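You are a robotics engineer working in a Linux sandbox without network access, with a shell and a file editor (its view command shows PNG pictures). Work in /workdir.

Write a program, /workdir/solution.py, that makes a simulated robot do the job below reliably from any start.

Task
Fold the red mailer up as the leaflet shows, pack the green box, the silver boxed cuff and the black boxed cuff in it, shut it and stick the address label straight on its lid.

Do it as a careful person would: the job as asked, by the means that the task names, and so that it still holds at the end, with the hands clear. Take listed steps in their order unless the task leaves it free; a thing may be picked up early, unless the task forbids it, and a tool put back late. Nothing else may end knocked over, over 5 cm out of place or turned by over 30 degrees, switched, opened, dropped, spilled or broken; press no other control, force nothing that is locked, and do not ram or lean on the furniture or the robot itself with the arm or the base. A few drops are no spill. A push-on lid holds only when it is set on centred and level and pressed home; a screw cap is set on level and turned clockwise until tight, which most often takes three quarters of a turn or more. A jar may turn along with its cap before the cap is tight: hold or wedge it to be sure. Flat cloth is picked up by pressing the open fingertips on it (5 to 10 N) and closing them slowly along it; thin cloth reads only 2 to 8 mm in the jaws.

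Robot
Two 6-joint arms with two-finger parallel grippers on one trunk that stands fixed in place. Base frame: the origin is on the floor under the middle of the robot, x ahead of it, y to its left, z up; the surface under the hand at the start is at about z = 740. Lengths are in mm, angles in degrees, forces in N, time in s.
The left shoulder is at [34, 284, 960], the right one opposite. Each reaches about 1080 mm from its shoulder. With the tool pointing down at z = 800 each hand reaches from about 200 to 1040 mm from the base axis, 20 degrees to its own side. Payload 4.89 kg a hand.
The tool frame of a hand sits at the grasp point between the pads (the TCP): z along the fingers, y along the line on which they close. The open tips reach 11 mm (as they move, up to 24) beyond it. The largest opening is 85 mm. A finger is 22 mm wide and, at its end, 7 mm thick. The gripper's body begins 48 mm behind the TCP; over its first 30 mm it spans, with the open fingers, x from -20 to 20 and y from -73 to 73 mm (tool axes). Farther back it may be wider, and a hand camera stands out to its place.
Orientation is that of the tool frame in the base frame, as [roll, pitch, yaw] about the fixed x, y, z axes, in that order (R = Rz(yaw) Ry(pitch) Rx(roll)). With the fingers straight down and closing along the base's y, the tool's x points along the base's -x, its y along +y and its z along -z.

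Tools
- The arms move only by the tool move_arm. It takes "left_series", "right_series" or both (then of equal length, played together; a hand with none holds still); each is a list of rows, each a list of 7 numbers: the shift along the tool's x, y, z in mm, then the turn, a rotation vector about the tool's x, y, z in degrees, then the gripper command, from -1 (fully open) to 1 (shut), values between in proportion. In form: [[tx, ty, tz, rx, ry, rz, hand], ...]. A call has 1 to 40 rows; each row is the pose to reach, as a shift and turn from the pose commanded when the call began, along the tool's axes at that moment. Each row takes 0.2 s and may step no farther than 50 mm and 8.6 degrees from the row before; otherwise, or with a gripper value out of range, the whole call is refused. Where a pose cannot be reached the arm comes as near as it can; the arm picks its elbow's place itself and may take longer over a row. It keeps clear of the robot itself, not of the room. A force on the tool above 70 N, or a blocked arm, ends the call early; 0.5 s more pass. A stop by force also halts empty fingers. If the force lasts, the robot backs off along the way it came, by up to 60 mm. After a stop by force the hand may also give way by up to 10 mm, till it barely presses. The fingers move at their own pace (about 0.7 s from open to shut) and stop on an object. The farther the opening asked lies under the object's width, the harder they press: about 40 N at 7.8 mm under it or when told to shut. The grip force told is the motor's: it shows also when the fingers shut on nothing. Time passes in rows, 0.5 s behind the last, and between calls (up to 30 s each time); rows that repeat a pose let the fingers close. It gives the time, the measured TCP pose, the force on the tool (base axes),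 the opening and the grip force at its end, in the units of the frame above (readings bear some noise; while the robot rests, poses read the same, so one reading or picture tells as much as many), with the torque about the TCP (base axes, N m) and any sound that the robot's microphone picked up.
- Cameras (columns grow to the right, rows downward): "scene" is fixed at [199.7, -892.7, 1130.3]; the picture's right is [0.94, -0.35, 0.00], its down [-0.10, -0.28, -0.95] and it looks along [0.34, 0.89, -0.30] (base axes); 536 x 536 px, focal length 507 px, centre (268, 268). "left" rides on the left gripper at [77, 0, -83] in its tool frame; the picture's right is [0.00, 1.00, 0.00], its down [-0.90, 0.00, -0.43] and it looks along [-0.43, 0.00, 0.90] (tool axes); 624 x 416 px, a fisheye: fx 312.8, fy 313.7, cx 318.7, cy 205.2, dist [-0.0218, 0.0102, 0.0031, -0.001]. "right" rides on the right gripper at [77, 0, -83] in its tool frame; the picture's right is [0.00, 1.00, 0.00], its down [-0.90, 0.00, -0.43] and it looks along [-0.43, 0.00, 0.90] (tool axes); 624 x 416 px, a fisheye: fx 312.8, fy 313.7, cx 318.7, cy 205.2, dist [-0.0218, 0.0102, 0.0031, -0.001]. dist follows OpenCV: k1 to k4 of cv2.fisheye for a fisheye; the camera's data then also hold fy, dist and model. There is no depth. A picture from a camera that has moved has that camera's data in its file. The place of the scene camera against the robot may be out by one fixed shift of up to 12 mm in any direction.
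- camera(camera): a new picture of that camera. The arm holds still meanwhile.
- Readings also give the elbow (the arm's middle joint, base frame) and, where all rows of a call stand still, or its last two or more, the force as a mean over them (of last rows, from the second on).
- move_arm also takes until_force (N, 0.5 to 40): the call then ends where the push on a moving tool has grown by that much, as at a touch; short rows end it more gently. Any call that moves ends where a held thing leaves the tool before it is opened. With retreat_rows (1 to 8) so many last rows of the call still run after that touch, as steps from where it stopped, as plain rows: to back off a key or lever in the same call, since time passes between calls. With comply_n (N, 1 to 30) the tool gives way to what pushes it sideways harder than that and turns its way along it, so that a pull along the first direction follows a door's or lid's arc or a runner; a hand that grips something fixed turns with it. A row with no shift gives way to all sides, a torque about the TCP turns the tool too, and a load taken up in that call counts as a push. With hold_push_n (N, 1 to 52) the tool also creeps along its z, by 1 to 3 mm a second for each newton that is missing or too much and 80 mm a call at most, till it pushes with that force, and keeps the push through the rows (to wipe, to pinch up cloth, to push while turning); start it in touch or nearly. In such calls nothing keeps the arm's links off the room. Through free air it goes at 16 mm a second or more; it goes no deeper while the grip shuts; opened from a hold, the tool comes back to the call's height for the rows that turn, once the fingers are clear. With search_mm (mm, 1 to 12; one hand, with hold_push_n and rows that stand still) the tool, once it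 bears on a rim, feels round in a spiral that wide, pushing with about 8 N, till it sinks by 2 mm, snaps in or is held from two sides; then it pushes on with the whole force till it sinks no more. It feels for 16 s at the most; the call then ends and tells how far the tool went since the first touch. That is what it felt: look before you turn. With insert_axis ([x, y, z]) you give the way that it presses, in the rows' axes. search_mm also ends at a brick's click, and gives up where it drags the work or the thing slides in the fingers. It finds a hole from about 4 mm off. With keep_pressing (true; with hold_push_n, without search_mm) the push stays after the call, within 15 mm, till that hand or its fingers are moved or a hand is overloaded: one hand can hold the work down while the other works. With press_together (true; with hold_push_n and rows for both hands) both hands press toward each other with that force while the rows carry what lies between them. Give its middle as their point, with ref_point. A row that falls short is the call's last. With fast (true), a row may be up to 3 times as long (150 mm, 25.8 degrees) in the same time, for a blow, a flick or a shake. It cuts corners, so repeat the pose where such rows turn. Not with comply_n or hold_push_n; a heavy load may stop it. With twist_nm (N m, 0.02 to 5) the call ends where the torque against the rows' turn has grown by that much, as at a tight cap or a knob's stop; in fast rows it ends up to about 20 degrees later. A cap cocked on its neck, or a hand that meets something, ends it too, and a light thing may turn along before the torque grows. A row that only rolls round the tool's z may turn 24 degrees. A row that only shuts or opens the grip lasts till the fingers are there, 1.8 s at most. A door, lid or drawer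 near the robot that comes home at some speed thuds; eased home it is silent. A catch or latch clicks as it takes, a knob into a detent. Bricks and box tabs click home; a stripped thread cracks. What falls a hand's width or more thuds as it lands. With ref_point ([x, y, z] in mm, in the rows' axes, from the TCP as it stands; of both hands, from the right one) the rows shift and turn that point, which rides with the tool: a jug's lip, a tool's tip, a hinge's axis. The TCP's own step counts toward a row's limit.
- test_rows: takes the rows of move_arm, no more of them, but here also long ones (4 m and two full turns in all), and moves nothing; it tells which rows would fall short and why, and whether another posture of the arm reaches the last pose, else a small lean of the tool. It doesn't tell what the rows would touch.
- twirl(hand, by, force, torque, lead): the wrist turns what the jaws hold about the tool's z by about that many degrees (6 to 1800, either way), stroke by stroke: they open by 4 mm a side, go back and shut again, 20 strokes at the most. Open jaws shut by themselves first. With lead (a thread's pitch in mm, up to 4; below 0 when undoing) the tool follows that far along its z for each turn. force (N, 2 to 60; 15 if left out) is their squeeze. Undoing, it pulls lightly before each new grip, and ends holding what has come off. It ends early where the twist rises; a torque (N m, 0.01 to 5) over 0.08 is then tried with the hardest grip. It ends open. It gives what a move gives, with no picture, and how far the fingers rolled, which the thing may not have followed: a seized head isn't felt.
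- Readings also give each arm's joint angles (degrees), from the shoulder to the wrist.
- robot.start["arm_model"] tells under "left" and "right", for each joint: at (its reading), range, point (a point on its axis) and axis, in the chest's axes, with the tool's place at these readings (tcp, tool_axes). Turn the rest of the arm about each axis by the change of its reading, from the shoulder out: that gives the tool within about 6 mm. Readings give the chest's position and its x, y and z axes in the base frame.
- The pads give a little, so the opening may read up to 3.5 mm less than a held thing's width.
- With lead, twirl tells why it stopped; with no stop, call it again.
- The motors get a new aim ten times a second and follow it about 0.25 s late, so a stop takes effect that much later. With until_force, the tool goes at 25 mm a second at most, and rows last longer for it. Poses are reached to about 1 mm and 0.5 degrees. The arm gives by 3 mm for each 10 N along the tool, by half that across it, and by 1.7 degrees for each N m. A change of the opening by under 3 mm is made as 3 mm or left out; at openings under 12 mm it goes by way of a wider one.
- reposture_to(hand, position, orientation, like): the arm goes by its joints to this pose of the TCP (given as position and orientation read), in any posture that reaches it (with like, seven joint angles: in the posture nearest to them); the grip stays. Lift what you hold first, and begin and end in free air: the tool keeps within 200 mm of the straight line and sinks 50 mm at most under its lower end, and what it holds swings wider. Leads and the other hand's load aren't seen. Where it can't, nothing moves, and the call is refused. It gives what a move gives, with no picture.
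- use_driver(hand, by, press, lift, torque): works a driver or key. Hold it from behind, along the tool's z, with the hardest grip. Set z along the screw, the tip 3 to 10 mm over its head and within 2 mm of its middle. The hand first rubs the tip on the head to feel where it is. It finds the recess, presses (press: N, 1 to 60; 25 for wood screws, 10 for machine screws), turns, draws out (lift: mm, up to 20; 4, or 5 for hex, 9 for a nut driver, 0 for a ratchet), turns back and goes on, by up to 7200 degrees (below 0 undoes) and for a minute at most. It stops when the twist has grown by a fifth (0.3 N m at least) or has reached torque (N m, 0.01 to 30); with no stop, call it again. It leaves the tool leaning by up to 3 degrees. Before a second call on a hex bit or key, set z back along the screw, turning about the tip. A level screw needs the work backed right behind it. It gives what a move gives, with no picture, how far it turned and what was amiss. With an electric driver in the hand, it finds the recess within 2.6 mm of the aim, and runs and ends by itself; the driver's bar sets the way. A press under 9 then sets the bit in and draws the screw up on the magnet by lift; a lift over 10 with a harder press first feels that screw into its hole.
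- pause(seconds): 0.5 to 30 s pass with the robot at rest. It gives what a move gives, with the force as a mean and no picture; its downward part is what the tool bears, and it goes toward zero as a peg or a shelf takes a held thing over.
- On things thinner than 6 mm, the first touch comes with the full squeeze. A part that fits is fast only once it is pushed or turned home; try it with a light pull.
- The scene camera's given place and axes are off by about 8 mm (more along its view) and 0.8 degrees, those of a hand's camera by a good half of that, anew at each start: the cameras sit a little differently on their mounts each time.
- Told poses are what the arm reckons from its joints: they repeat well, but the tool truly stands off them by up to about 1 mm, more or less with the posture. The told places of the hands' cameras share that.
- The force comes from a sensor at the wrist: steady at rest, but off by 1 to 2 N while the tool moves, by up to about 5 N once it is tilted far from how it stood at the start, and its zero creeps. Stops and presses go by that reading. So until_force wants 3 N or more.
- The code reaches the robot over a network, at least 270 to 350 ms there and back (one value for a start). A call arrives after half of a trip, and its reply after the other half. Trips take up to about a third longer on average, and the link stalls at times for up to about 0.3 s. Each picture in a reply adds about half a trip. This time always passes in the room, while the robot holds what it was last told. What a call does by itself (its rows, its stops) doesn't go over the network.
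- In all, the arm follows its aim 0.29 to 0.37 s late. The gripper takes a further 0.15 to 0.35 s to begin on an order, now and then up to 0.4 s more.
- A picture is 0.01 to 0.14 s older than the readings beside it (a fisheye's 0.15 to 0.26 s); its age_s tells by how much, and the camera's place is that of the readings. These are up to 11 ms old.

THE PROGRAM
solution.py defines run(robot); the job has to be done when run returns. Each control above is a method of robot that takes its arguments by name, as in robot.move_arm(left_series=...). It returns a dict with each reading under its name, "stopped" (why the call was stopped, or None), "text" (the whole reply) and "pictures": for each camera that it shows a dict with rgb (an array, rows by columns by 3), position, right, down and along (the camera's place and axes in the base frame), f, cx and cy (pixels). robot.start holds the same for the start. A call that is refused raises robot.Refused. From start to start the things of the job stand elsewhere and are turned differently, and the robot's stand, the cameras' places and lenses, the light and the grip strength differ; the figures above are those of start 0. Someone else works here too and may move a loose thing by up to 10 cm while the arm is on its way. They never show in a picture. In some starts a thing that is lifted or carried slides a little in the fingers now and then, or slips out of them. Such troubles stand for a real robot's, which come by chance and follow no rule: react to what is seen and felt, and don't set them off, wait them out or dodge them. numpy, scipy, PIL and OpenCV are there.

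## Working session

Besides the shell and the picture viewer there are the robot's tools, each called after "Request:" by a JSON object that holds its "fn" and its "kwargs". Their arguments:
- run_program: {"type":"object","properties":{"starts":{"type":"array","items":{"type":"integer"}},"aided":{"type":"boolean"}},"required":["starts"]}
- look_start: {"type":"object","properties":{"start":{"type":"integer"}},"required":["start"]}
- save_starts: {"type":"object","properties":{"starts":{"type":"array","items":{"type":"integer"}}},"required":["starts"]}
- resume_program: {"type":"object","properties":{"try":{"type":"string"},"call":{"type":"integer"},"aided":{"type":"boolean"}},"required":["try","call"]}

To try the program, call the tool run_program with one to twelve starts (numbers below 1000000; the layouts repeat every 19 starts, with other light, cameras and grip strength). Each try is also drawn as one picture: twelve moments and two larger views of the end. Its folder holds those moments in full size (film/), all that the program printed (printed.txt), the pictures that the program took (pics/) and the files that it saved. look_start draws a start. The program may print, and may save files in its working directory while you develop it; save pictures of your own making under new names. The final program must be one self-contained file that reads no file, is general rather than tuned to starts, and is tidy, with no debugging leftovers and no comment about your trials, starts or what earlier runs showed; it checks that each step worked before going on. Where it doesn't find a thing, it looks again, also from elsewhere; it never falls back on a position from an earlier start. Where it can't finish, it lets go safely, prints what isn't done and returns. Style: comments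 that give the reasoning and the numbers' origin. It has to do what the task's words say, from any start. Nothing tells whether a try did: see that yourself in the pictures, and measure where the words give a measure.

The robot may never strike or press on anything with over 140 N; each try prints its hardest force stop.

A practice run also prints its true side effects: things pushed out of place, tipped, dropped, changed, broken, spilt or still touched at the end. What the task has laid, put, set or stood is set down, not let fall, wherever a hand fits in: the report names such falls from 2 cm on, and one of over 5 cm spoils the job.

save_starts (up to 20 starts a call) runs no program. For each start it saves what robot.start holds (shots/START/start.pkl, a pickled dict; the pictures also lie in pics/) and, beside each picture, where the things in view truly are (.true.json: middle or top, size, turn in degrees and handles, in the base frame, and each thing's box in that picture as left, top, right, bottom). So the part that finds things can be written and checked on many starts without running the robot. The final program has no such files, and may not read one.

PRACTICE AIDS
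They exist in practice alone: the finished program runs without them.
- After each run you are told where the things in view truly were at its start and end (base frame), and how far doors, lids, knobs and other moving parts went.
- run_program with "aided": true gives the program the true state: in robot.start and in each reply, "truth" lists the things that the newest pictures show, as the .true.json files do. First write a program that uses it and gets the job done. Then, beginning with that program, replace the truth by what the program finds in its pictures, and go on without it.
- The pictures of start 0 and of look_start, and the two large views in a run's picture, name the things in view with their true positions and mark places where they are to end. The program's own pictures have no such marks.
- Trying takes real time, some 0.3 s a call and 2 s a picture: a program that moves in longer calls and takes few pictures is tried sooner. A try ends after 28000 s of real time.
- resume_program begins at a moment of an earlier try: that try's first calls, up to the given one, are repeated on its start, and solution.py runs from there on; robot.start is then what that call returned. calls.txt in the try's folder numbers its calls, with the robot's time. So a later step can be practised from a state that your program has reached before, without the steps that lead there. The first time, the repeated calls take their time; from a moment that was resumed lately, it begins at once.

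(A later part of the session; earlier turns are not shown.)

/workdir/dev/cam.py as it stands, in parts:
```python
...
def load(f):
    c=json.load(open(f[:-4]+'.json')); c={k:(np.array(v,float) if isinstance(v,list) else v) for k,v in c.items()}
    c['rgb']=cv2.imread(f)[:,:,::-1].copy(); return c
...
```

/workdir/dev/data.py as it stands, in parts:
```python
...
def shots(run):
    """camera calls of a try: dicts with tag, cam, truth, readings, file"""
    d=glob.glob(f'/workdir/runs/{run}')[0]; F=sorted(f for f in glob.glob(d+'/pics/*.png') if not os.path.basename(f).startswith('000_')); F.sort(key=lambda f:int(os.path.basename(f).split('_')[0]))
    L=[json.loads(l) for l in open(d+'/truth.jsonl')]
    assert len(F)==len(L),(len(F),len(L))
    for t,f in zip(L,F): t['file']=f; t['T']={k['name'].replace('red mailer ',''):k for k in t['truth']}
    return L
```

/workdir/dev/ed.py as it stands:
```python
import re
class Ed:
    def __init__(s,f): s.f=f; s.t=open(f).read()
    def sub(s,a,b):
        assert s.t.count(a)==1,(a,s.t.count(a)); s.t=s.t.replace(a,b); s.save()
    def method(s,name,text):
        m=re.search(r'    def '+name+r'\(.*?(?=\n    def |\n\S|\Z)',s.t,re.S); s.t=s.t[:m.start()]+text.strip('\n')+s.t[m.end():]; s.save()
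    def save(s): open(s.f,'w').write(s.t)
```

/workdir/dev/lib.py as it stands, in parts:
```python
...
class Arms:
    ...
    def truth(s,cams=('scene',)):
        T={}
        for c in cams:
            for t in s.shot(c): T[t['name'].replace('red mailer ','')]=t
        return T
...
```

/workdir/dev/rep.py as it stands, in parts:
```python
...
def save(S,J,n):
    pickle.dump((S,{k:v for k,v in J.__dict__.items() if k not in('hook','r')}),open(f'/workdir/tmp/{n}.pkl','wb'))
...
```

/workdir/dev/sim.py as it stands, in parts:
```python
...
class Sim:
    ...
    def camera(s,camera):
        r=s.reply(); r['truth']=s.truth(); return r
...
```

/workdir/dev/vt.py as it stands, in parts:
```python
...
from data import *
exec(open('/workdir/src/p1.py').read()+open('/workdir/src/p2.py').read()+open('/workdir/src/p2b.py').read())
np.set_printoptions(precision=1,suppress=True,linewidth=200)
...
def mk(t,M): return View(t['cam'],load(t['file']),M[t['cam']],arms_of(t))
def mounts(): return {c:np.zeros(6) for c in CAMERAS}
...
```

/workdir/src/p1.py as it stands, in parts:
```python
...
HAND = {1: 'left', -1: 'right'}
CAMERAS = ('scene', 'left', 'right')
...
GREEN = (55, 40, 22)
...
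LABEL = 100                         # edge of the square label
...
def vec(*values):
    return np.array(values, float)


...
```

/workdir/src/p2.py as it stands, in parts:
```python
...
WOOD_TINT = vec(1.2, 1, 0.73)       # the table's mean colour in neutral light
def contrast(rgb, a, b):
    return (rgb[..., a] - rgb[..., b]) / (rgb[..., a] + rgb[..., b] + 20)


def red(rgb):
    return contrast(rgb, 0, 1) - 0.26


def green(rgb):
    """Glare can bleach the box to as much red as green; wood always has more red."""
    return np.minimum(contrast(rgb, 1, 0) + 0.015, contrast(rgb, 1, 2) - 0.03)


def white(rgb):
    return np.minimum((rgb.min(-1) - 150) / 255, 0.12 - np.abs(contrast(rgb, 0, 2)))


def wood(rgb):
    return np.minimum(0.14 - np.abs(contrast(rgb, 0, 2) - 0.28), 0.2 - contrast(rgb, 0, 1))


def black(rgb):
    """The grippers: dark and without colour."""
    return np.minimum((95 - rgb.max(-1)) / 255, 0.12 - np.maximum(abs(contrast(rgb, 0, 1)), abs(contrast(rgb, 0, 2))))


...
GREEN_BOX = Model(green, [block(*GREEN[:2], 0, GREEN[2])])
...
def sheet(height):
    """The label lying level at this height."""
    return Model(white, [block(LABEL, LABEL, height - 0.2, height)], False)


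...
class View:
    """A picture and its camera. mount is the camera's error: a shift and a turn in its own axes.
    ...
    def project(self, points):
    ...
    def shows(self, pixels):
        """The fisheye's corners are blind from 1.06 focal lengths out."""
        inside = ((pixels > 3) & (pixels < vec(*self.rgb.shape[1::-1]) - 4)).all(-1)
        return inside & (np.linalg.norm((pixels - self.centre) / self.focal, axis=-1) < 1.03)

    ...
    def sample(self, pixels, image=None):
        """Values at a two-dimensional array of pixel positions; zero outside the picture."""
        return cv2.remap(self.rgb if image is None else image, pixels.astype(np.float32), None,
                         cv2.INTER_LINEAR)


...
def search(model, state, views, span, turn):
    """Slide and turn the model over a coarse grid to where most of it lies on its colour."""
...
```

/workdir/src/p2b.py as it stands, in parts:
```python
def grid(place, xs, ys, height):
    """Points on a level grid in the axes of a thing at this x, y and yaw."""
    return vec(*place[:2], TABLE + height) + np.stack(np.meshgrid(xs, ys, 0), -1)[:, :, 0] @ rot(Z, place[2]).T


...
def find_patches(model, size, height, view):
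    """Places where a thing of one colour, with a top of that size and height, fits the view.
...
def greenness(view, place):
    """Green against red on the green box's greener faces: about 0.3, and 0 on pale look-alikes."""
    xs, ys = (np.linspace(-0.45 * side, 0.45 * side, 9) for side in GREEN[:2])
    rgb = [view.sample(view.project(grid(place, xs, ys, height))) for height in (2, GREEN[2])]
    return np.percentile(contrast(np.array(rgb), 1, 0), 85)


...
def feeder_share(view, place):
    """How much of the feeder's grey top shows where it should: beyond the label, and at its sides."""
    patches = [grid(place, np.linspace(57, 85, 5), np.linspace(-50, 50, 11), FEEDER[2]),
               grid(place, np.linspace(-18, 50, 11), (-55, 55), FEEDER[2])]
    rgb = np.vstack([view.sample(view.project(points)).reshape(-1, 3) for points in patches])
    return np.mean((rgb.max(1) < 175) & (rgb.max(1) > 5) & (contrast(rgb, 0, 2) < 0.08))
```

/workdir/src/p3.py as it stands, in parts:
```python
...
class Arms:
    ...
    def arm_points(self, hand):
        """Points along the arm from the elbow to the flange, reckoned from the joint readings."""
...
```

```bash
cd /workdir/dev && cat > g111.py <<'E'
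from cufset import *
run='109_start111'; d='/workdir/runs/'+run; L=shots(run); S=[json.loads(l) for l in open(d+'/state.jsonl')][-1]; M={k:np.array(v) for k,v in S['mounts'].items()}
print({k:np.round(v,2).tolist() for k,v in S['gains'].items()})
ims=[]
for t in [t for t in L if t['tag'].startswith('pack/find')][:8]:
    ks=[k for k in t['truth'] if k['name']=='green box']
    if not ks: continue
    k=ks[0]; v=mk(t,M); v.rgb=v.rgb*np.array(S['gains']['left'],np.float32); place=vec(*k['centre'][:2],k['yaw'])
    rgb=v.sample(v.project(grid(place,np.linspace(-22,22,9),np.linspace(-15,15,7),22))).reshape(-1,3)
    F=find_patches(GREEN_BOX,GREEN,GREEN[2],v)
    print(np.median(rgb,0),'%.3f %.3f'%(np.median(contrast(rgb,1,0)),np.median(contrast(rgb,1,2))),[(round(f[0],2),round(f[1]),round(f[2]),round(float(greenness(v,f[1:])),2)) for f in F[:2]])
    p=v.project(vec(*k['centre'])).astype(int); p=np.clip(p,(60,60),(560,355)); c=v.rgb[p[1]-60:p[1]+60,p[0]-60:p[0]+60]
    m=np.dstack([(green(c)>0)*255]*3); ims.append(cv2.resize(np.vstack([np.clip(c,0,255)[...,::-1],m]).astype(np.uint8),None,fx=1.5,fy=1.5))
cv2.imwrite('/tmp/a.png',np.hstack(ims[:6]))
E
python g111.py
```

```text
{'scene': [1.07, 1.0, 0.96], 'right': [1.05, 1.0, 0.98]}Traceback (most recent call last):
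  File "/workdir/dev/g111.py", line 8, in <module>
    k=ks[0]; v=mk(t,M); v.rgb=v.rgb*np.array(S['gains']['left'],np.float32); place=vec(*k['centre'][:2],k['yaw'])
                                             ~~~~~~~~~~^^^^^^^^
KeyError: 'left'
```

View /tmp/a.png

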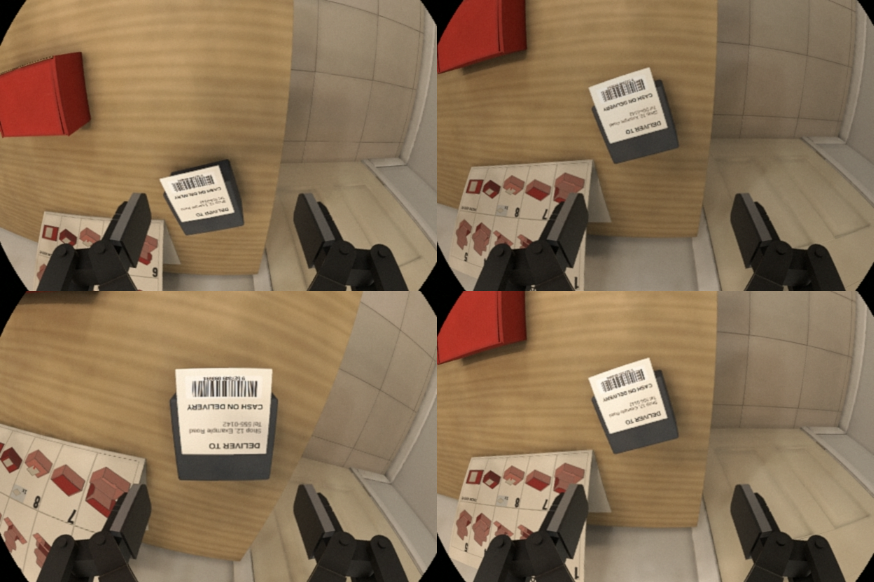

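```bash
cd /workdir/dev && cat > g111.py <<'E'
from cufset import *
run='109_start111'; d='/workdir/runs/'+run; L=shots(run); S=[json.loads(l) for l in open(d+'/state.jsonl')][-1]; M={k:np.array(v) for k,v in S['mounts'].items()}
ims=[]
sel=[t for t in L if t['cam']=='left'][:2]+[t for t in L if t['cam']=='right'][:1]+[t for t in L if t['tag'].startswith('pack/find')][:1]
for t in sel:
    v=mk(t,M); tb=v.sample(v.project(grid((0,0,0),np.arange(330,860,8),np.arange(-500,500,8),0))).reshape(-1,3); tb=tb[(tb.max(1)>60)&(red(tb)<0)]
    print(t['cam'],len(tb),(wood(tb)>0).sum(),np.median(tb,0),[round(float(x),2) for x in np.percentile(contrast(tb,0,2),[10,50,90])],[round(float(x),2) for x in np.percentile(contrast(tb,0,1),[10,50,90])])
    ims.append(cv2.resize(v.rgb.astype(np.uint8)[...,::-1],None,fx=.6,fy=.6))
cv2.imwrite('/tmp/a.png',np.vstack([np.hstack(ims[:2]),np.hstack(ims[2:])]))
E
python g111.py
```

```text
left 2649 114 [132.2 130.3 108.9] [-0.08, 0.08, 0.13] [-0.05, 0.0, 0.02]
left 3583 152 [131.8 130.1 107.1] [-0.04, 0.09, 0.13] [-0.03, 0.0, 0.02]
right 2393 2065 [160.6 140.9 106.2] [0.13, 0.18, 0.21] [0.04, 0.06, 0.07]
left 4858 170 [136.1 135.  114. ] [-0.0, 0.09, 0.12] [-0.02, 0.01, 0.02]
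```

View /tmp/a.png

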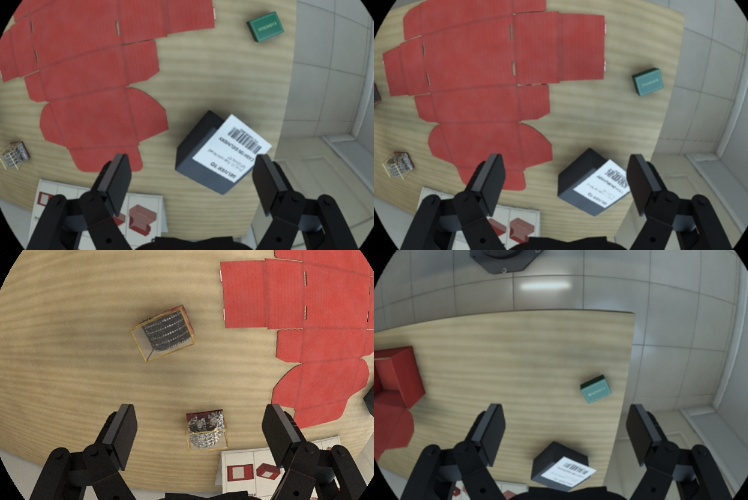

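Request:
{"fn": "save_starts", "kwargs": {"starts": [111,200,201,202,203,204,205,206,207,208,209,210,211,212,213,214,215,216,217,218]}}

```text
shots/111: start.pkl, pics/000_scene.true.json, pics/000_right.true.json, pics/000_left.true.json
shots/200: start.pkl, pics/000_scene.true.json, pics/000_right.true.json, pics/000_left.true.json
shots/201: start.pkl, pics/000_scene.true.json, pics/000_right.true.json, pics/000_left.true.json
shots/202: start.pkl, pics/000_scene.true.json, pics/000_right.true.json, pics/000_left.true.json
shots/203: start.pkl, pics/000_scene.true.json, pics/000_right.true.json, pics/000_left.true.json
shots/204: start.pkl, pics/000_scene.true.json, pics/000_right.true.json, pics/000_left.true.json
shots/205: start.pkl, pics/000_scene.true.json, pics/000_right.true.json, pics/000_left.true.json
shots/206: start.pkl, pics/000_scene.true.json, pics/000_right.true.json, pics/000_left.true.json
shots/207: start.pkl, pics/000_scene.true.json, pics/000_right.true.json, pics/000_left.true.json
shots/208: start.pkl, pics/000_scene.true.json, pics/000_right.true.json, pics/000_left.true.json
shots/209: start.pkl, pics/000_scene.true.json, pics/000_right.true.json, pics/000_left.true.json
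shots/210: start.pkl, pics/000_scene.true.json, pics/000_right.true.json, pics/000_left.true.json
shots/211: start.pkl, pics/000_scene.true.json, pics/000_right.true.json, pics/000_left.true.json
shots/212: start.pkl, pics/000_scene.true.json, pics/000_right.true.json, pics/000_left.true.json
shots/213: start.pkl, pics/000_scene.true.json, pics/000_right.true.json, pics/000_left.true.json
shots/214: start.pkl, pics/000_scene.true.json, pics/000_right.true.json, pics/000_left.true.json
shots/215: start.pkl, pics/000_scene.true.json, pics/000_right.true.json, pics/000_left.true.json
shots/216: start.pkl, pics/000_scene.true.json, pics/000_right.true.json, pics/000_left.true.json
shots/217: start.pkl, pics/000_scene.true.json, pics/000_right.true.json, pics/000_left.true.json
shots/218: start.pkl, pics/000_scene.true.json, pics/000_right.true.json, pics/000_left.true.json
```

Request:
{"fn": "save_starts", "kwargs": {"starts": [219,220,221,222,223,224,225,226,227,228,229,230,231,232,233,234,235,236,237,238]}}

```text
shots/219: start.pkl, pics/000_scene.true.json, pics/000_right.true.json, pics/000_left.true.json
shots/220: start.pkl, pics/000_scene.true.json, pics/000_right.true.json, pics/000_left.true.json
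shots/221: start.pkl, pics/000_scene.true.json, pics/000_right.true.json, pics/000_left.true.json
shots/222: start.pkl, pics/000_scene.true.json, pics/000_right.true.json, pics/000_left.true.json
shots/223: start.pkl, pics/000_scene.true.json, pics/000_right.true.json, pics/000_left.true.json
shots/224: start.pkl, pics/000_scene.true.json, pics/000_right.true.json, pics/000_left.true.json
shots/225: start.pkl, pics/000_scene.true.json, pics/000_right.true.json, pics/000_left.true.json
shots/226: start.pkl, pics/000_scene.true.json, pics/000_right.true.json, pics/000_left.true.json
shots/227: start.pkl, pics/000_scene.true.json, pics/000_right.true.json, pics/000_left.true.json
shots/228: start.pkl, pics/000_scene.true.json, pics/000_right.true.json, pics/000_left.true.json
shots/229: start.pkl, pics/000_scene.true.json, pics/000_right.true.json, pics/000_left.true.json
shots/230: start.pkl, pics/000_scene.true.json, pics/000_right.true.json, pics/000_left.true.json
shots/231: start.pkl, pics/000_scene.true.json, pics/000_right.true.json, pics/000_left.true.json
shots/232: start.pkl, pics/000_scene.true.json, pics/000_right.true.json, pics/000_left.true.json
shots/233: start.pkl, pics/000_scene.true.json, pics/000_right.true.json, pics/000_left.true.json
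shots/234: start.pkl, pics/000_scene.true.json, pics/000_right.true.json, pics/000_left.true.json
shots/235: start.pkl, pics/000_scene.true.json, pics/000_right.true.json, pics/000_left.true.json
shots/236: start.pkl, pics/000_scene.true.json, pics/000_right.true.json, pics/000_left.true.json
shots/237: start.pkl, pics/000_scene.true.json, pics/000_right.true.json, pics/000_left.true.json
shots/238: start.pkl, pics/000_scene.true.json, pics/000_right.true.json, pics/000_left.true.json
```

Request:
{"fn": "save_starts", "kwargs": {"starts": [239,240,241,242,243,244,245,246,247,248,249,250,251,252,253,254,255,256,257,258]}}

```text
shots/239: start.pkl, pics/000_scene.true.json, pics/000_right.true.json, pics/000_left.true.json
shots/240: start.pkl, pics/000_scene.true.json, pics/000_right.true.json, pics/000_left.true.json
shots/241: start.pkl, pics/000_scene.true.json, pics/000_right.true.json, pics/000_left.true.json
shots/242: start.pkl, pics/000_scene.true.json, pics/000_right.true.json, pics/000_left.true.json
shots/243: start.pkl, pics/000_scene.true.json, pics/000_right.true.json, pics/000_left.true.json
shots/244: start.pkl, pics/000_scene.true.json, pics/000_right.true.json, pics/000_left.true.json
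shots/245: start.pkl, pics/000_scene.true.json, pics/000_right.true.json, pics/000_left.true.json
shots/246: start.pkl, pics/000_scene.true.json, pics/000_right.true.json, pics/000_left.true.json
shots/247: start.pkl, pics/000_scene.true.json, pics/000_right.true.json, pics/000_left.true.json
shots/248: start.pkl, pics/000_scene.true.json, pics/000_right.true.json, pics/000_left.true.json
shots/249: start.pkl, pics/000_scene.true.json, pics/000_right.true.json, pics/000_left.true.json
shots/250: start.pkl, pics/000_scene.true.json, pics/000_right.true.json, pics/000_left.true.json
shots/251: start.pkl, pics/000_scene.true.json, pics/000_right.true.json, pics/000_left.true.json
shots/252: start.pkl, pics/000_scene.true.json, pics/000_right.true.json, pics/000_left.true.json
shots/253: start.pkl, pics/000_scene.true.json, pics/000_right.true.json, pics/000_left.true.json
shots/254: start.pkl, pics/000_scene.true.json, pics/000_right.true.json, pics/000_left.true.json
shots/255: start.pkl, pics/000_scene.true.json, pics/000_right.true.json, pics/000_left.true.json
shots/256: start.pkl, pics/000_scene.true.json, pics/000_right.true.json, pics/000_left.true.json
shots/257: start.pkl, pics/000_scene.true.json, pics/000_right.true.json, pics/000_left.true.json
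shots/258: start.pkl, pics/000_scene.true.json, pics/000_right.true.json, pics/000_left.true.json
```

```bash
cd /workdir/dev && cat > tint3.py <<'E'
from cufset import *
import multiprocessing as mp
def gain(v):
    t=v.sample(v.project(grid((0,0,0),np.arange(330,780,8.),np.arange(-500,400,8.),0))).reshape(-1,3)
    t=t[(contrast(t,0,1)<0.2)&(t[:,1]>70)]; m=np.median(t,0); return (WOOD_TINT*m[1]/m).astype(np.float32),len(t),m[1],t
def one(s):
    st=pickle.load(open(f'/workdir/shots/{s}/start.pkl','rb')); o=[]
    for cam in CAMERAS:
        v=View(cam,st['pictures'][cam],np.zeros(6),np.zeros((1,3))); g,n,lum,t=gain(v); v.rgb=v.rgb*g
        t=t*g; w=np.median(t[wood(t)>0],0); g2=WOOD_TINT*w[1]/w
        card=v.rgb[red(v.rgb)>-0.04]
        o.append((g[0],g[2],g2[0],g2[2],n,lum,np.mean(wood(t)>0),*np.percentile(contrast(card,0,1),[10,50])))
    return o
if __name__=='__main__':
    S=sorted(int(os.path.basename(d)) for d in glob.glob('/workdir/shots/*'))
    R=np.array(mp.Pool(2).map(one,S)); np.set_printoptions(precision=2,suppress=True,linewidth=150); S=np.array(S)
    print('gR gB 2nd-gR 2nd-gB n lum woodshare card10 card50')
    for c,cam in enumerate(CAMERAS):
        print(cam,'mean',R[:,c].mean(0),'\n  min',R[:,c].min(0),S[R[:,c].argmin(0)],'\n  max',R[:,c].max(0),S[R[:,c].argmax(0)])
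    np.save('/tmp/tint.npy',R)
E
python tint3.py
```

```text
gR gB 2nd-gR 2nd-gB n lum woodshare card10 card50
scene mean [   1.      0.98    1.      1.   3363.13  142.28    0.93    0.35    0.4 ] 
  min [   0.91    0.88    0.98    1.   2291.     98.35    0.78    0.32    0.39] [258 246 209 224  12 251 206 222 236] 
  max [   1.23    1.11    1.      1.04 4242.    174.45    0.99    0.37    0.41] [246  46 111 206  48  50  53 253  75]
left mean [   1.      1.      1.      1.01 2141.59  153.33    0.85    0.37    0.4 ] 
  min [  0.92   0.89   0.99   1.   881.   110.28   0.63   0.31   0.34] [ 53 111 255 232   5 241 247 202 202] 
  max [   1.18    1.13    1.      1.02 4136.    225.91    0.94    0.38    0.41] [111 251  76 255  56 253 210   2 247]
right mean [   1.      1.01    1.      1.   2851.38  153.18    0.95    0.37    0.39] 
  min [   0.92    0.9     0.98    1.   1401.    110.4     0.86    0.31    0.34] [ 18 255 206 227 249  69 206 203 203] 
  max [   1.1     1.1     1.      1.01 4282.    202.42    0.99    0.38    0.4 ] [229 251  72 206 253 203 244  42 206]
```

```bash
cd /workdir && python - <<'E'
import sys; sys.path.insert(0,'dev')
from ed import Ed
e=Ed('src/p4.py')
e.method('view','''
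    def view(self, camera):
        """A new picture, its colour cast taken out by bringing the table to a set tint."""
        arms = np.vstack([self.arm_points(hand) for hand in HAND.values()])
        view = View(camera, self.robot.camera(camera=camera)['pictures'][camera], self.mounts[camera], arms)
        if camera not in self.gains:
            # The middle of the table shows mostly wood, once the red card and dark things are left out.
            table = view.sample(view.project(grid((0, 0, 0), np.arange(330, 780, 8), np.arange(-500, 400, 8), 0)))
            table = table[(contrast(table, 0, 1) < 0.2) & (table[..., 1] > 70)]
            if len(table) > 500:
                tint = np.median(table, 0)
                self.gains[camera] = (WOOD_TINT * tint[1] / tint).astype(np.float32)
        view.rgb = view.rgb * self.gains.get(camera, 1)
        return view
''')
E
cd dev && cat > tint4.py <<'E'
from tint3 import *
def one(s):
    st=pickle.load(open(f'/workdir/shots/{s}/start.pkl','rb')); o=dict(s=s)
    T=json.load(open(f'/workdir/shots/{s}/pics/000_left.true.json'))['things']
    v=View('left',st['pictures']['left'],np.zeros(6),np.zeros((1,3))); g,n,lum,t=gain(v); v.rgb=v.rgb*g; o['lum']=lum
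    for k in T:
        c=vec(*k['centre']); px=v.project(c)
        if not v.shows(px): continue
        if k['name']=='green box':
            F=[f for m in (GREEN_BOX,) for f in find_patches(m,GREEN,GREEN[2],v)]
            F=[f for f in F if f[0]>0.6 and greenness(v,f[1:])>0.04]
            rgb=v.sample(v.project(grid((*c[:2],k['yaw']),np.linspace(-22,22,9),np.linspace(-15,15,7),22))).reshape(-1,3)
            o['g']=(F[0][0] if F else 0,np.hypot(F[0][1]-c[0],F[0][2]-c[1]) if F else np.nan,np.median(contrast(rgb,1,0)),np.median(contrast(rgb,1,2)),*px)
        if k['name']=='address label':
            r=(0,np.nan)
            for share,x,y,yaw in find_patches(sheet(75),(LABEL,LABEL),75,v):
                dark,yaw=max((feeder_share(v,(x,y,a)),a) for a in yaw%90+vec(-180,-90,0,90))
                if share>0.75 and dark>0.75: r=(min(share,dark),np.hypot(x-c[0],y-c[1])); break
            gg=np.linspace(-44,44,23); rgb=v.sample(v.project(grid((*c[:2],k['yaw']+90),gg,gg,75))).reshape(-1,3); b=rgb[rgb.min(-1)>=np.percentile(rgb.min(-1),60)]
            o['l']=(*r,np.median(b.min(-1)),np.median(contrast(b,0,2)),np.mean(black(rgb)>0),*px)
    return o
if __name__=='__main__':
    S=sorted(int(os.path.basename(d)) for d in glob.glob('/workdir/shots/*'))
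    R=mp.Pool(2).map(one,S); np.set_printoptions(precision=2,suppress=True,linewidth=150)
    for key in 'gl':
        A=np.array([r[key] for r in R if key in r]); print(key,len(A),(A[:,0]>0).sum(),'\n min',np.nanmin(A,0),'\n max',np.nanmax(A,0))
        for r in R:
            if key in r and (r[key][0]==0 or r[key][1]>14): print('   ',r['s'],round(r['lum']),np.array(r[key]))
E
python tint4.py
```

```text
multiprocessing.pool.RemoteTraceback: 
"""
Traceback (most recent call last):
  File "/workdir/dev/tint4.py", line 7, in one
    c=vec(*k['centre']); px=v.project(c)
           ~^^^^^^^^^^
KeyError: 'centre'
"""

The above exception was the direct cause of the following exception:

Traceback (most recent call last):
  File "/workdir/dev/tint4.py", line 24, in <module>
    R=mp.Pool(2).map(one,S); np.set_printoptions(precision=2,suppress=True,linewidth=150)
KeyError: 'centre'
```

```bash
cd /workdir/dev && sed -i "s/^        c=vec(\*k\['centre'\]); px/        if 'centre' not in k: continue\n        c=vec(*k['centre']); px/" tint4.py && python tint4.py
```

```text
g 44 44 
 min [  0.67   1.4    0.     0.04 317.23   3.76] 
 max [  0.9   11.67   0.28   0.13 474.46 203.22]
l 118 98 
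 min [  0.     0.2  196.25  -0.05   0.   190.17  32.77] 
 max [  0.96  11.66 255.     0.08   0.17 475.47 353.27]
    3 179 [  0.      nan 250.01   0.02   0.   343.13 185.14]
    22 144 [  0.      nan 227.12   0.02   0.01 355.84 309.46]
    42 127 [  0.      nan 215.66   0.     0.17 459.71 258.52]
    48 174 [  0.      nan 247.05   0.01   0.   363.34  74.26]
    64 191 [  0.      nan 253.74  -0.02   0.   354.87 205.59]
    65 181 [  0.      nan 252.61   0.02   0.   281.61 166.54]
    71 150 [  0.      nan 249.52   0.02   0.01 393.14 241.8 ]
    72 157 [  0.      nan 250.68   0.     0.   378.2  168.8 ]
    75 180 [  0.      nan 255.    -0.01   0.   397.99 174.74]
    202 205 [  0.      nan 248.48   0.01   0.   305.95 278.33]
    203 175 [  0.      nan 251.58  -0.01   0.   324.59  72.62]
    206 143 [  0.      nan 222.29  -0.01   0.01 292.42 269.29]
    207 141 [  0.      nan 248.15   0.     0.02 337.77 257.33]
    210 156 [  0.      nan 253.85  -0.03   0.   407.59 261.65]
    217 142 [  0.      nan 248.99   0.01   0.   329.22 212.87]
    223 150 [  0.      nan 255.    -0.     0.   298.93  82.23]
    228 184 [  0.      nan 254.98  -0.01   0.   341.6  192.21]
    235 166 [  0.      nan 245.35   0.01   0.   422.73 208.76]
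    244 144 [  0.      nan 228.71   0.02   0.01 350.67 225.43]
    245 152 [  0.      nan 251.85  -0.     0.   305.49 162.04]
```

```bash
cd /workdir/dev && cat > tint5.py <<'E'
from tint3 import *
ims=[]
for s in (3,48,64,65,72,75,202,203,223,228,235,245):
    st=pickle.load(open(f'/workdir/shots/{s}/start.pkl','rb')); T=json.load(open(f'/workdir/shots/{s}/pics/000_left.true.json'))['things']
    v=View('left',st['pictures']['left'],np.zeros(6),np.zeros((1,3))); g,n,lum,t=gain(v); v.rgb=v.rgb*g
    k=[k for k in T if k['name']=='address label'][0]; c=vec(*k['centre'])
    F=find_patches(sheet(75),(LABEL,LABEL),75,v)
    print(s,round(lum),[(round(float(f[0]),2),round(np.hypot(f[1]-c[0],f[2]-c[1])),round(float(max(feeder_share(v,(f[1],f[2],a)) for a in f[3]%90+vec(-180,-90,0,90))),2)) for f in F[:2]])
    p=v.project(c).astype(int); p=np.clip(p,(85,85),(535,330)); cr=v.rgb[p[1]-85:p[1]+85,p[0]-85:p[0]+85]
    ims.append(np.vstack([np.clip(cr,0,255)[...,::-1],np.dstack([(white(cr)>0)*255]*3)]).astype(np.uint8))
cv2.imwrite('/tmp/a.png',np.vstack([np.hstack(ims[:6]),np.hstack(ims[6:])]))
E
python tint5.py
```

```text
3 179 [(0.7, 13, 1.0), (0.48, 538, 0.03)]
48 174 [(0.48, 7, 1.0), (0.24, 282, 0.03)]
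64 191 [(0.96, 6, 0.74)]
65 181 [(0.7, 366, 0.0), (0.61, 267, 0.01)]
72 157 [(0.58, 342, 0.12), (0.5, 256, 0.01)]
75 180 [(0.49, 1, 0.99), (0.47, 221, 0.0)]
202 205 [(0.96, 7, 0.7)]
203 175 [(0.49, 204, 0.0), (0.49, 7, 1.0)]
223 150 [(0.48, 7, 0.97)]
228 184 [(0.68, 5, 0.99), (0.65, 258, 0.0)]
235 166 [(0.48, 4, 0.96)]
245 152 [(0.64, 4, 1.0)]
```

View /tmp/a.png

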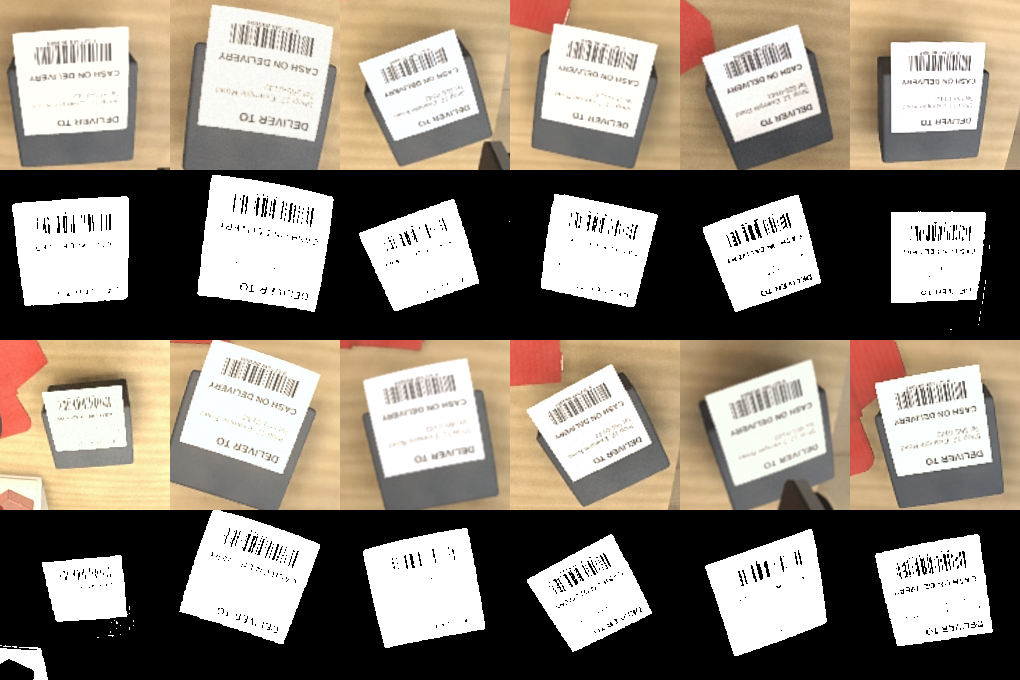

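```bash
cd /workdir && python - <<'E'
import sys; sys.path.insert(0,'dev')
from ed import Ed
Ed('src/p2b.py').sub("rgb.max(1) < 175","rgb.max(1) < 200")
E
sed -n '/== stick/,$p' runs/109_start103/log.txt | cut -c1-175 | sed 's/label\/stick//; s/stopped in row 1 (right hand): the force on the tool changed/TOUCH/' | head -42;  sed -n '/== stick/,$p' runs/109_start103/log.txt | grep "LOOK\|LABEL" | tail -2 | cut -c1-200
```

```text
== stick  t=1053.7 call=555
  t=1057.2 /watch_lid r n=12 p=[ 542.5 -140.1  977.9] F=[0.1 1.7 1.7] gap=0.0    
LOOK t=1057.2 place=[509.7 -76.4   0.1] err=None tilt=None agree=0.72 seen:  | true: bw=91 fw=89 lfe=90 liw=87 llw=89 low=90 lwt=93 l=91 riw=86 rlw=89 row=90 rwt=93 tf=89
  t=1061.4 /watch_lid r n=1 p=[ 541.9 -140.9  978. ] F=[0.5 1.7 1.7] gap=0.0    
  t=1066.3  l n=19 p=[ 448.8 -138.6  922.6] F=[-1.8  0.6  2. ] gap=0.3    
  t=1071.7  l n=22 p=[ 461.  -138.7  851.7] F=[-2.2  1.   2.1] gap=0.3    
LABEL t=1071.7 label_on_lid [524.5 -97.4  -5.1] true [('address label', [526.0, -96.0, 830.0], -95.0)]
  t=1074.4  l n=5 p=[ 450.3 -146.9  851.6] F=[-0.6  1.7  2.1] gap=0.7    
LABEL t=1074.4 label_on_lid [ 512.5 -100.7   -1.3] true [('address label', [513.0, -100.0, 830.0], -92.0)]
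  t=1076.5  l n=2 p=[ 448.8 -149.8  853.8] F=[-2.1  1.4  1. ] gap=0.3    
LABEL t=1076.5 label_on_lid [ 507.9 -102.2    0.5] true [('address label', [508.0, -101.0, 831.0], -90.0)]
  t=1078.3  l n=1 p=[ 450.  -147.2  853.6] F=[-2.9 -0.8  1.6] gap=0.3    
LABEL t=1078.3 label_on_lid [ 509.  -100.4    0.3] true [('address label', [509.0, -100.0, 831.0], -90.0)]
  t=1081.1 /dab r n=6 p=[ 541.9 -101.3  852.2] F=[0.  1.8 1.5] gap=0.0    
  t=1083.3 /dab r n=10 p=[ 542.1 -101.4  845.4] F=[0.8 1.2 2.2] gap=0.0 {'until_force': 3} stopped in row 7 (right hand): the force on the tool changed  
  t=1086.0 /dab/press r n=8 p=[ 542.2 -101.3  845.2] F=[-1.2  0.3  8.9] gap=0.0 {'hold_push_n': 10, 'keep_pressing': True}   
  t=1087.1  l n=1 p=[ 448.7 -147.6  849.4] F=[-3.5 -1.3  4.3] gap=0.7    
  t=1089.2  l n=2 p=[ 453.8 -146.   855.3] F=[-2.8  0.3  1.4] gap=16.1    
  t=1093.8  l n=18 p=[ 383.2 -154.1  887.3] F=[-1.4  0.3  0.8] gap=16.1    
  t=1095.0  r n=1 p=[ 542.1 -101.4  864.9] F=[0.1 1.1 1.6] gap=0.0    
  t=1096.8  r n=4 p=[ 541.9 -251.3  914. ] F=[0.2 1.3 1.5] gap=0.0    
  t=1100.8  l n=15 p=[ 466.2  195.8 1031.1] F=[ 0.   0.4 -0.3] gap=16.1    
  t=1102.0  r n=1 p=[ 542.1 -251.   927.8] F=[0.2 1.5 1.3] gap=0.0    
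  t=1104.3 /dab r n=6 p=[ 509.1 -100.1  853.9] F=[0.  1.2 1.8] gap=0.0    
  t=1106.6 /dab r n=10 p=[ 509.1 -100.4  844.6] F=[0.4 1.  2.6] gap=0.0 {'until_force': 3} stopped in row 7 (right hand): the force on the tool changed  
  t=1109.3 /dab/press r n=8 p=[ 509.1 -100.4  844.5] F=[-1.8 -0.4 11.8] gap=0.0 {'hold_push_n': 10}   
  t=1110.5  r n=1 p=[ 508.9 -100.6  858.8] F=[0.3 0.8 1.2] gap=0.0    
  t=1112.2 /dab r n=3 p=[542.5 -67.3 854.7] F=[0.4 0.7 2. ] gap=0.0    
  t=1114.4 /dab r n=10 p=[542.9 -67.1 845.7] F=[0.  0.9 2.2] gap=0.0 {'until_force': 3} stopped in row 7 (right hand): the force on the tool changed  
  t=1117.0 /dab/press r n=8 p=[542.9 -67.1 845.5] F=[-1.9  0.   8.8] gap=0.0 {'hold_push_n': 10}   
  t=1118.2  r n=1 p=[542.3 -67.4 858.9] F=[0.3 0.8 1.6] gap=0.0    
  t=1120.0 /dab r n=3 p=[ 542.  -133.3  853.9] F=[0.  1.2 1.8] gap=0.0    
  t=1122.3 /dab r n=10 p=[ 542.  -133.7  845.4] F=[0.2 1.1 2.2] gap=0.0 {'until_force': 3} stopped in row 7 (right hand): the force on the tool changed  
  t=1124.9 /dab/press r n=8 p=[ 542.4 -133.5  845.2] F=[-1.5  0.1  9.2] gap=0.0 {'hold_push_n': 10}   
  t=1126.1  r n=1 p=[ 542.4 -133.4  859.5] F=[0.1 1.2 1.2] gap=0.0    
  t=1127.5 /dab r n=2 p=[ 509.4 -133.2  854.8] F=[0.3 1.1 1.8] gap=0.0    
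  t=1129.9 /dab r n=10 p=[ 509.7 -133.3  844.2] F=[-0.2  1.4  2.6] gap=0.0 {'until_force': 3} stopped in row 7 (right hand): the force on the tool changed  
  t=1132.6 /dab/press r n=8 p=[ 509.7 -133.4  844.1] F=[-1.5  0.3  9.3] gap=0.0 {'hold_push_n': 10}   
  t=1133.8  r n=1 p=[ 509.3 -133.3  858.1] F=[0.3 0.8 1.6] gap=0.0    
  t=1135.4 /dab r n=3 p=[509.4 -67.1 854.8] F=[0.4 1.  1. ] gap=0.0    
  t=1137.8 /dab r n=10 p=[509.1 -67.4 844.6] F=[0.3 1.1 2.8] gap=0.0 {'until_force': 3} stopped in row 7 (right hand): the force on the tool changed  
  t=1140.4 /dab/press r n=8 p=[509.1 -67.4 844.5] F=[-1.2 -0.1  9.2] gap=0.0 {'hold_push_n': 10}   
LOOK t=1167.0 place=[492.6 -81.4   5.2] err=None tilt=None agree=0.78 seen: l=92 | true: bw=91 fw=89 liw=87 llw=89 low=90 lwt=93 l=92 riw=86 rlw=89 row=90 rwt=93 tf=88
LABEL t=1172.3 label_on_lid [ 509.5 -101.3    0. ] true [('address label', [510.0, -99.0, 820.0], -90.0)]
```

```bash
cd /workdir && grep -h "label_on_lid" runs/10[79]*/log.txt | awk '{print}' | python -c "
import sys,re
last=0;o=[]
for l in sys.stdin:
    t=float(re.search(r't=([\d.]+)',l)[1]); v=re.search(r'\[(.*?)\]',l)[1].split()
    if abs(t-last)>120 or t<last: print(' | '.join(o)); o=[]
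    o.append(','.join(v)); last=t
print(' | '.join(o))" | cut -c1-150; cd dev && python - <<'E'
from cufset import *
run='109_start103'; L=shots(run); S=[json.loads(l) for l in open('/workdir/runs/'+run+'/state.jsonl')][-1]; M={k:np.array(v) for k,v in S['mounts'].items()}
ims=[]
for t in [t for t in L if 'label_on_lid' in t['tag']][:4]:
    print([(k['name'][11:],k['centre'],k['yaw']) for k in t['truth'] if k['name'] in('red mailer lid','red mailer')])
    v=mk(t,M); ims.append(v.rgb[0:330,130:500,::-1].astype(np.uint8))
cv2.imwrite('/tmp/a.png',np.hstack([ims[0],ims[1],ims[3]]))
E
```

```text
508.2,-97.1,2.6 | 504.,-100.1,3.1 | 504.5,-101.3,4. | 512.6,-92.5,-1.4 | 505.8,-97.9,0.9 | 506.4,-98.6,0.1 | 506.6,-99.8,1.4
500.2,-98.2,1. | 502.7,-101.4,1.4 | 502.6,-103.7,2.3
508.2,-100.8,-3.9 | 503.,-101.9,-0.7 | 503.7,-103.8,1.2
513.1,-96.5,-0.6 | 509.9,-98.,0.6 | 511.1,-99.9,2.3
513.6,-98.,-4.4 | 506.7,-100.3,0. | 506.2,-99.1,1.2 | 506.7,-99.7,0.9 | 507.6,-101.9,1.8
511.4,-97.7,-1.8 | 511.,-100.8,1.1 | 511.,-103.3,2.8
514.6,-93.6,-3.2 | 507.3,-98.2,0.4 | 508.3,-99.9,1.3
515.1,-95.3,-3.8 | 502.9,-100.,0.6 | 504.3,-101.3,1.1
515.3,-99.6,-3.6 | 512.5,-99.5,0.3 | 512.9,-101.6,1.9
512.8,-98.3,-0.6 | 511.,-99.5,1. | 511.3,-101.1,1.8 | 510.7,-97.4,0.9 | 509.,-101.8,0.4 | 509.5,-100.4,-0.2 | 510.2,-102.1,2.4 | 509.8,-100.8,0.7 | 51
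524.5,-97.4,-5.1 | 512.5,-100.7,-1.3 | 507.9,-102.2,0.5 | 509.,-100.4,0.3 | 509.5,-101.3,0.
504.2,-94.4,0.6 | 502.,-99.,0.9 | 502.7,-100.3,2.3
505.5,-96.7,-0.2 | 503.9,-101.1,2.4 | 503.9,-100.1,1.6 | 503.9,-102.3,4.1Traceback (most recent call last):
  File "<stdin>", line 5, in <module>
KeyError: 'yaw'
```

View /tmp/a.png

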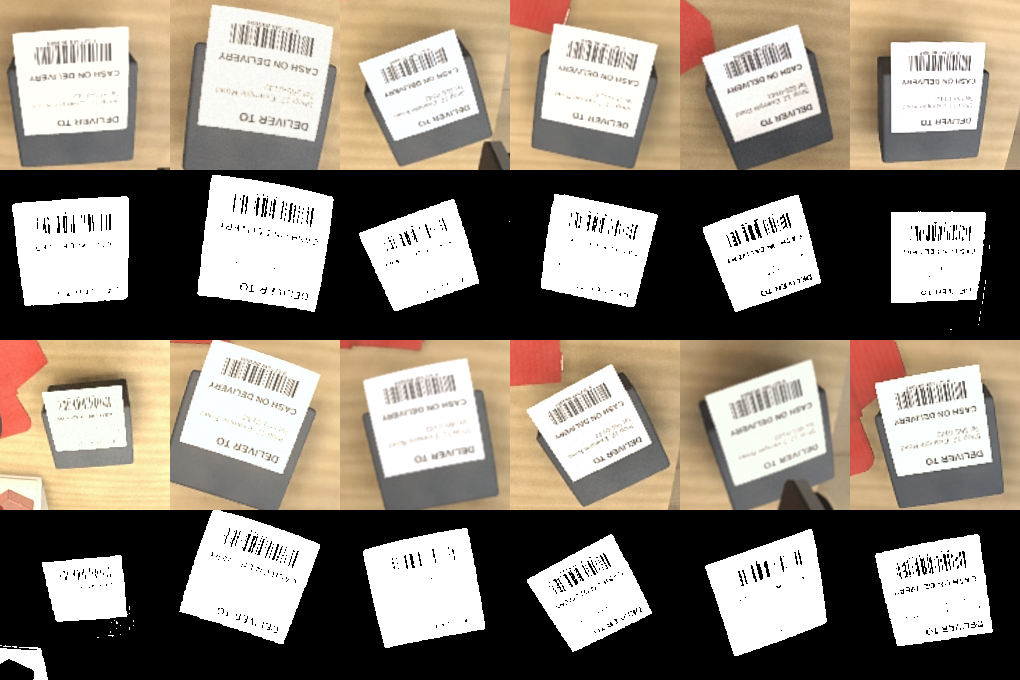

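```bash
cd /workdir/dev && rm -f /tmp/a.png && cat > lid1.py <<'E'
from cufset import *
for d in sorted(glob.glob('/workdir/runs/10[79]*')):
    run=os.path.basename(d)
    L=[json.loads(l) for l in open(d+'/truth.jsonl')]; o=[]
    for t in L:
        if 'stick' not in t['tag'] or t['cam']!='right': continue
        T={k['name'][11:]:k for k in t['truth'] if 'mailer' in k['name']}; lab=[k for k in t['truth'] if k['name']=='address label']
        a,b=T.get('left wall top') or T.get('left outer wall'),T.get('right wall top') or T.get('right outer wall')
        if a and b:
            a,b=vec(*a['centre']),vec(*b['centre']); m=(a+b)/2; yaw=np.degrees(np.arctan2(b[0]-a[0],a[1]-b[1]))
            o.append(f"{m[0]:.0f},{m[1]:.0f},{yaw:.1f}"+(f"/{lab[0]['yaw']+90:.0f}" if lab and 'on_lid' in t['tag'] else ''))
        else: o.append('-')
    print(run[4:],' | '.join(o))
E
python lid1.py
```

```text
start61 502,-76,3.1 | 502,-76,3.1/3 | 502,-76,3.1/4 | 502,-76,3.1 | 502,-76,3.1/3
start65 506,-75,0.3 | 506,-75,0.3/0 | 506,-75,0.3/2 | 506,-75,0.3/1 | 506,-75,0.3 | 506,-75,0.3/1
start75 504,-78,0.5 | 504,-78,0.5/2 | 504,-78,0.5/2 | 504,-78,0.5 | 504,-78,0.5/2
start78 504,-78,-0.3 | 504,-78,-0.3/-3 | 504,-78,-0.3/1 | 504,-78,-0.3 | 504,-78,-0.3/1
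start79 509,-76,1.0 | 509,-76,1.0/1 | 509,-76,1.0/2 | 509,-76,1.0 | 509,-76,1.0/2
start82 505,-76,0.5 | 505,-76,0.5/-3 | 505,-76,0.5/1 | 505,-76,0.5/2 | 505,-76,0.5/2 | 505,-76,0.5 | 505,-76,0.5/1
start85 510,-76,0.8 | 510,-76,0.8/1 | 510,-76,0.8/3 | 510,-76,0.8 | 510,-76,0.8/2
start86 508,-74,0.3 | 508,-74,0.3/-2 | 508,-74,0.3/1 | 508,-74,0.3 | 508,-74,0.3/1
start87 
start89 502,-76,0.8 | 502,-76,0.8/-4 | 502,-76,0.8/1 | 503,-76,1.0 | 503,-76,1.0/1
start91 512,-77,0.5 | 512,-77,0.5/-2 | 512,-77,0.5/2 | 512,-77,0.5 | 512,-77,0.5/1
start93 511,-76,1.6 | 511,-76,1.6/0 | 511,-76,1.6/2 | 511,-76,1.6 | 511,-76,1.6/1
start102 508,-78,0.8 | 508,-78,0.8/2 | 508,-78,0.8/2 | 508,-78,0.8/2 | 508,-78,0.8/3 | 508,-78,0.8/2 | 508,-78,0.8 | 508,-78,0.8/1
start103 510,-75,0.0 | 510,-75,0.0/-5 | 496,-80,3.9/-2 | 492,-82,5.5/0 | 492,-80,5.5/0 | 493,-80,5.2 | 493,-80,5.2/0
start107 
start108 503,-75,1.0 | 503,-75,1.0/2 | 503,-75,1.0/2 | 503,-75,1.0 | 503,-75,1.0/2
start110 504,-76,1.8 | 504,-76,1.8/3 | 504,-76,1.8/4 | 504,-76,1.8/4 | 504,-76,1.8 | 504,-76,1.8/4
start111 
```

```bash
cd /workdir && sed -n '/== peel/,/== stick/p' runs/109_start103/log.txt | cut -c1-150 | tail -14; cd dev && python - <<'E'
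from cufset import *
ims=[]
for run,ks in (('109_start103',(0,1)),('109_start108',(0,))):
    L=shots(run); S=[json.loads(l) for l in open('/workdir/runs/'+run+'/state.jsonl')][-1]; M={k:np.array(v) for k,v in S['mounts'].items()}
    T=[t for t in L if 'label_on_lid' in t['tag']]
    for k in ks: ims.append(cv2.resize(mk(T[k],M).rgb[40:270,190:440,::-1].astype(np.uint8),None,fx=1.4,fy=1.4,interpolation=cv2.INTER_CUBIC))
cv2.imwrite('/tmp/a.png',np.hstack(ims))
E
ls -la /tmp/a.png
```

```text
  t=1026.7 label/peel l n=3 p=[584.1 357.6 960.9] F=[-1.3  0.1  0.5] gap=84.7    
LABEL t=1026.7 find_label [583.7 357.7 -13.1] true [('address label', [583.0, 359.0, 815.0], -103.0)]
   test label/peel/reaches left hand would fall short: row 2, 3 (row 2: the arm would meet the robot's body; short by 26.0 mm and 12.0 degrees; no cle
   test label/peel/reaches left hand would fall short: row 2, 3 (row 2: the arm would meet the robot's body; short by 15.0 mm and 6.0 degrees; no clea
  t=1033.1 label/peel l n=18 p=[483.1 341.5 877.6] F=[-1.9 -0.2  2.1] gap=24.1    
  t=1034.5 label/peel l n=2 p=[497.7 337.7 834.5] F=[-1.4  0.6  2.4] gap=24.1    
  t=1036.8 label/peel l n=3 p=[524.9 331.9 835. ] F=[-2.2  0.2  2. ] gap=24.5    
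  t=1040.0 label/peel l n=10 p=[547.7 326.6 850.3] F=[-2.1  0.2  0.9] gap=16.4    
  t=1042.1 label/peel l n=2 p=[541.  328.2 845.9] F=[-3.1  1.1  2.4] gap=0.3    
  t=1044.1 label/peel l n=5 p=[552.  325.6 849.9] F=[-3.4  0.5 -0.7] gap=0.3    
  t=1048.7 label/peel l n=18 p=[552.4 325.8 885.5] F=[-2.6  1.2  0. ] gap=0.7    
  t=1051.1 label/peel l n=7 p=[570.9 321.3 914.5] F=[-0.7  1.1  0.2] gap=0.3    
  t=1053.7 label/peel l n=8 p=[530.4 329.9 957.7] F=[-1.3  0.3  2.2] gap=0.3    
== stick  t=1053.7 call=555
-rw-r--r-- 1 agent agent 378277 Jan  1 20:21 /tmp/a.png
```

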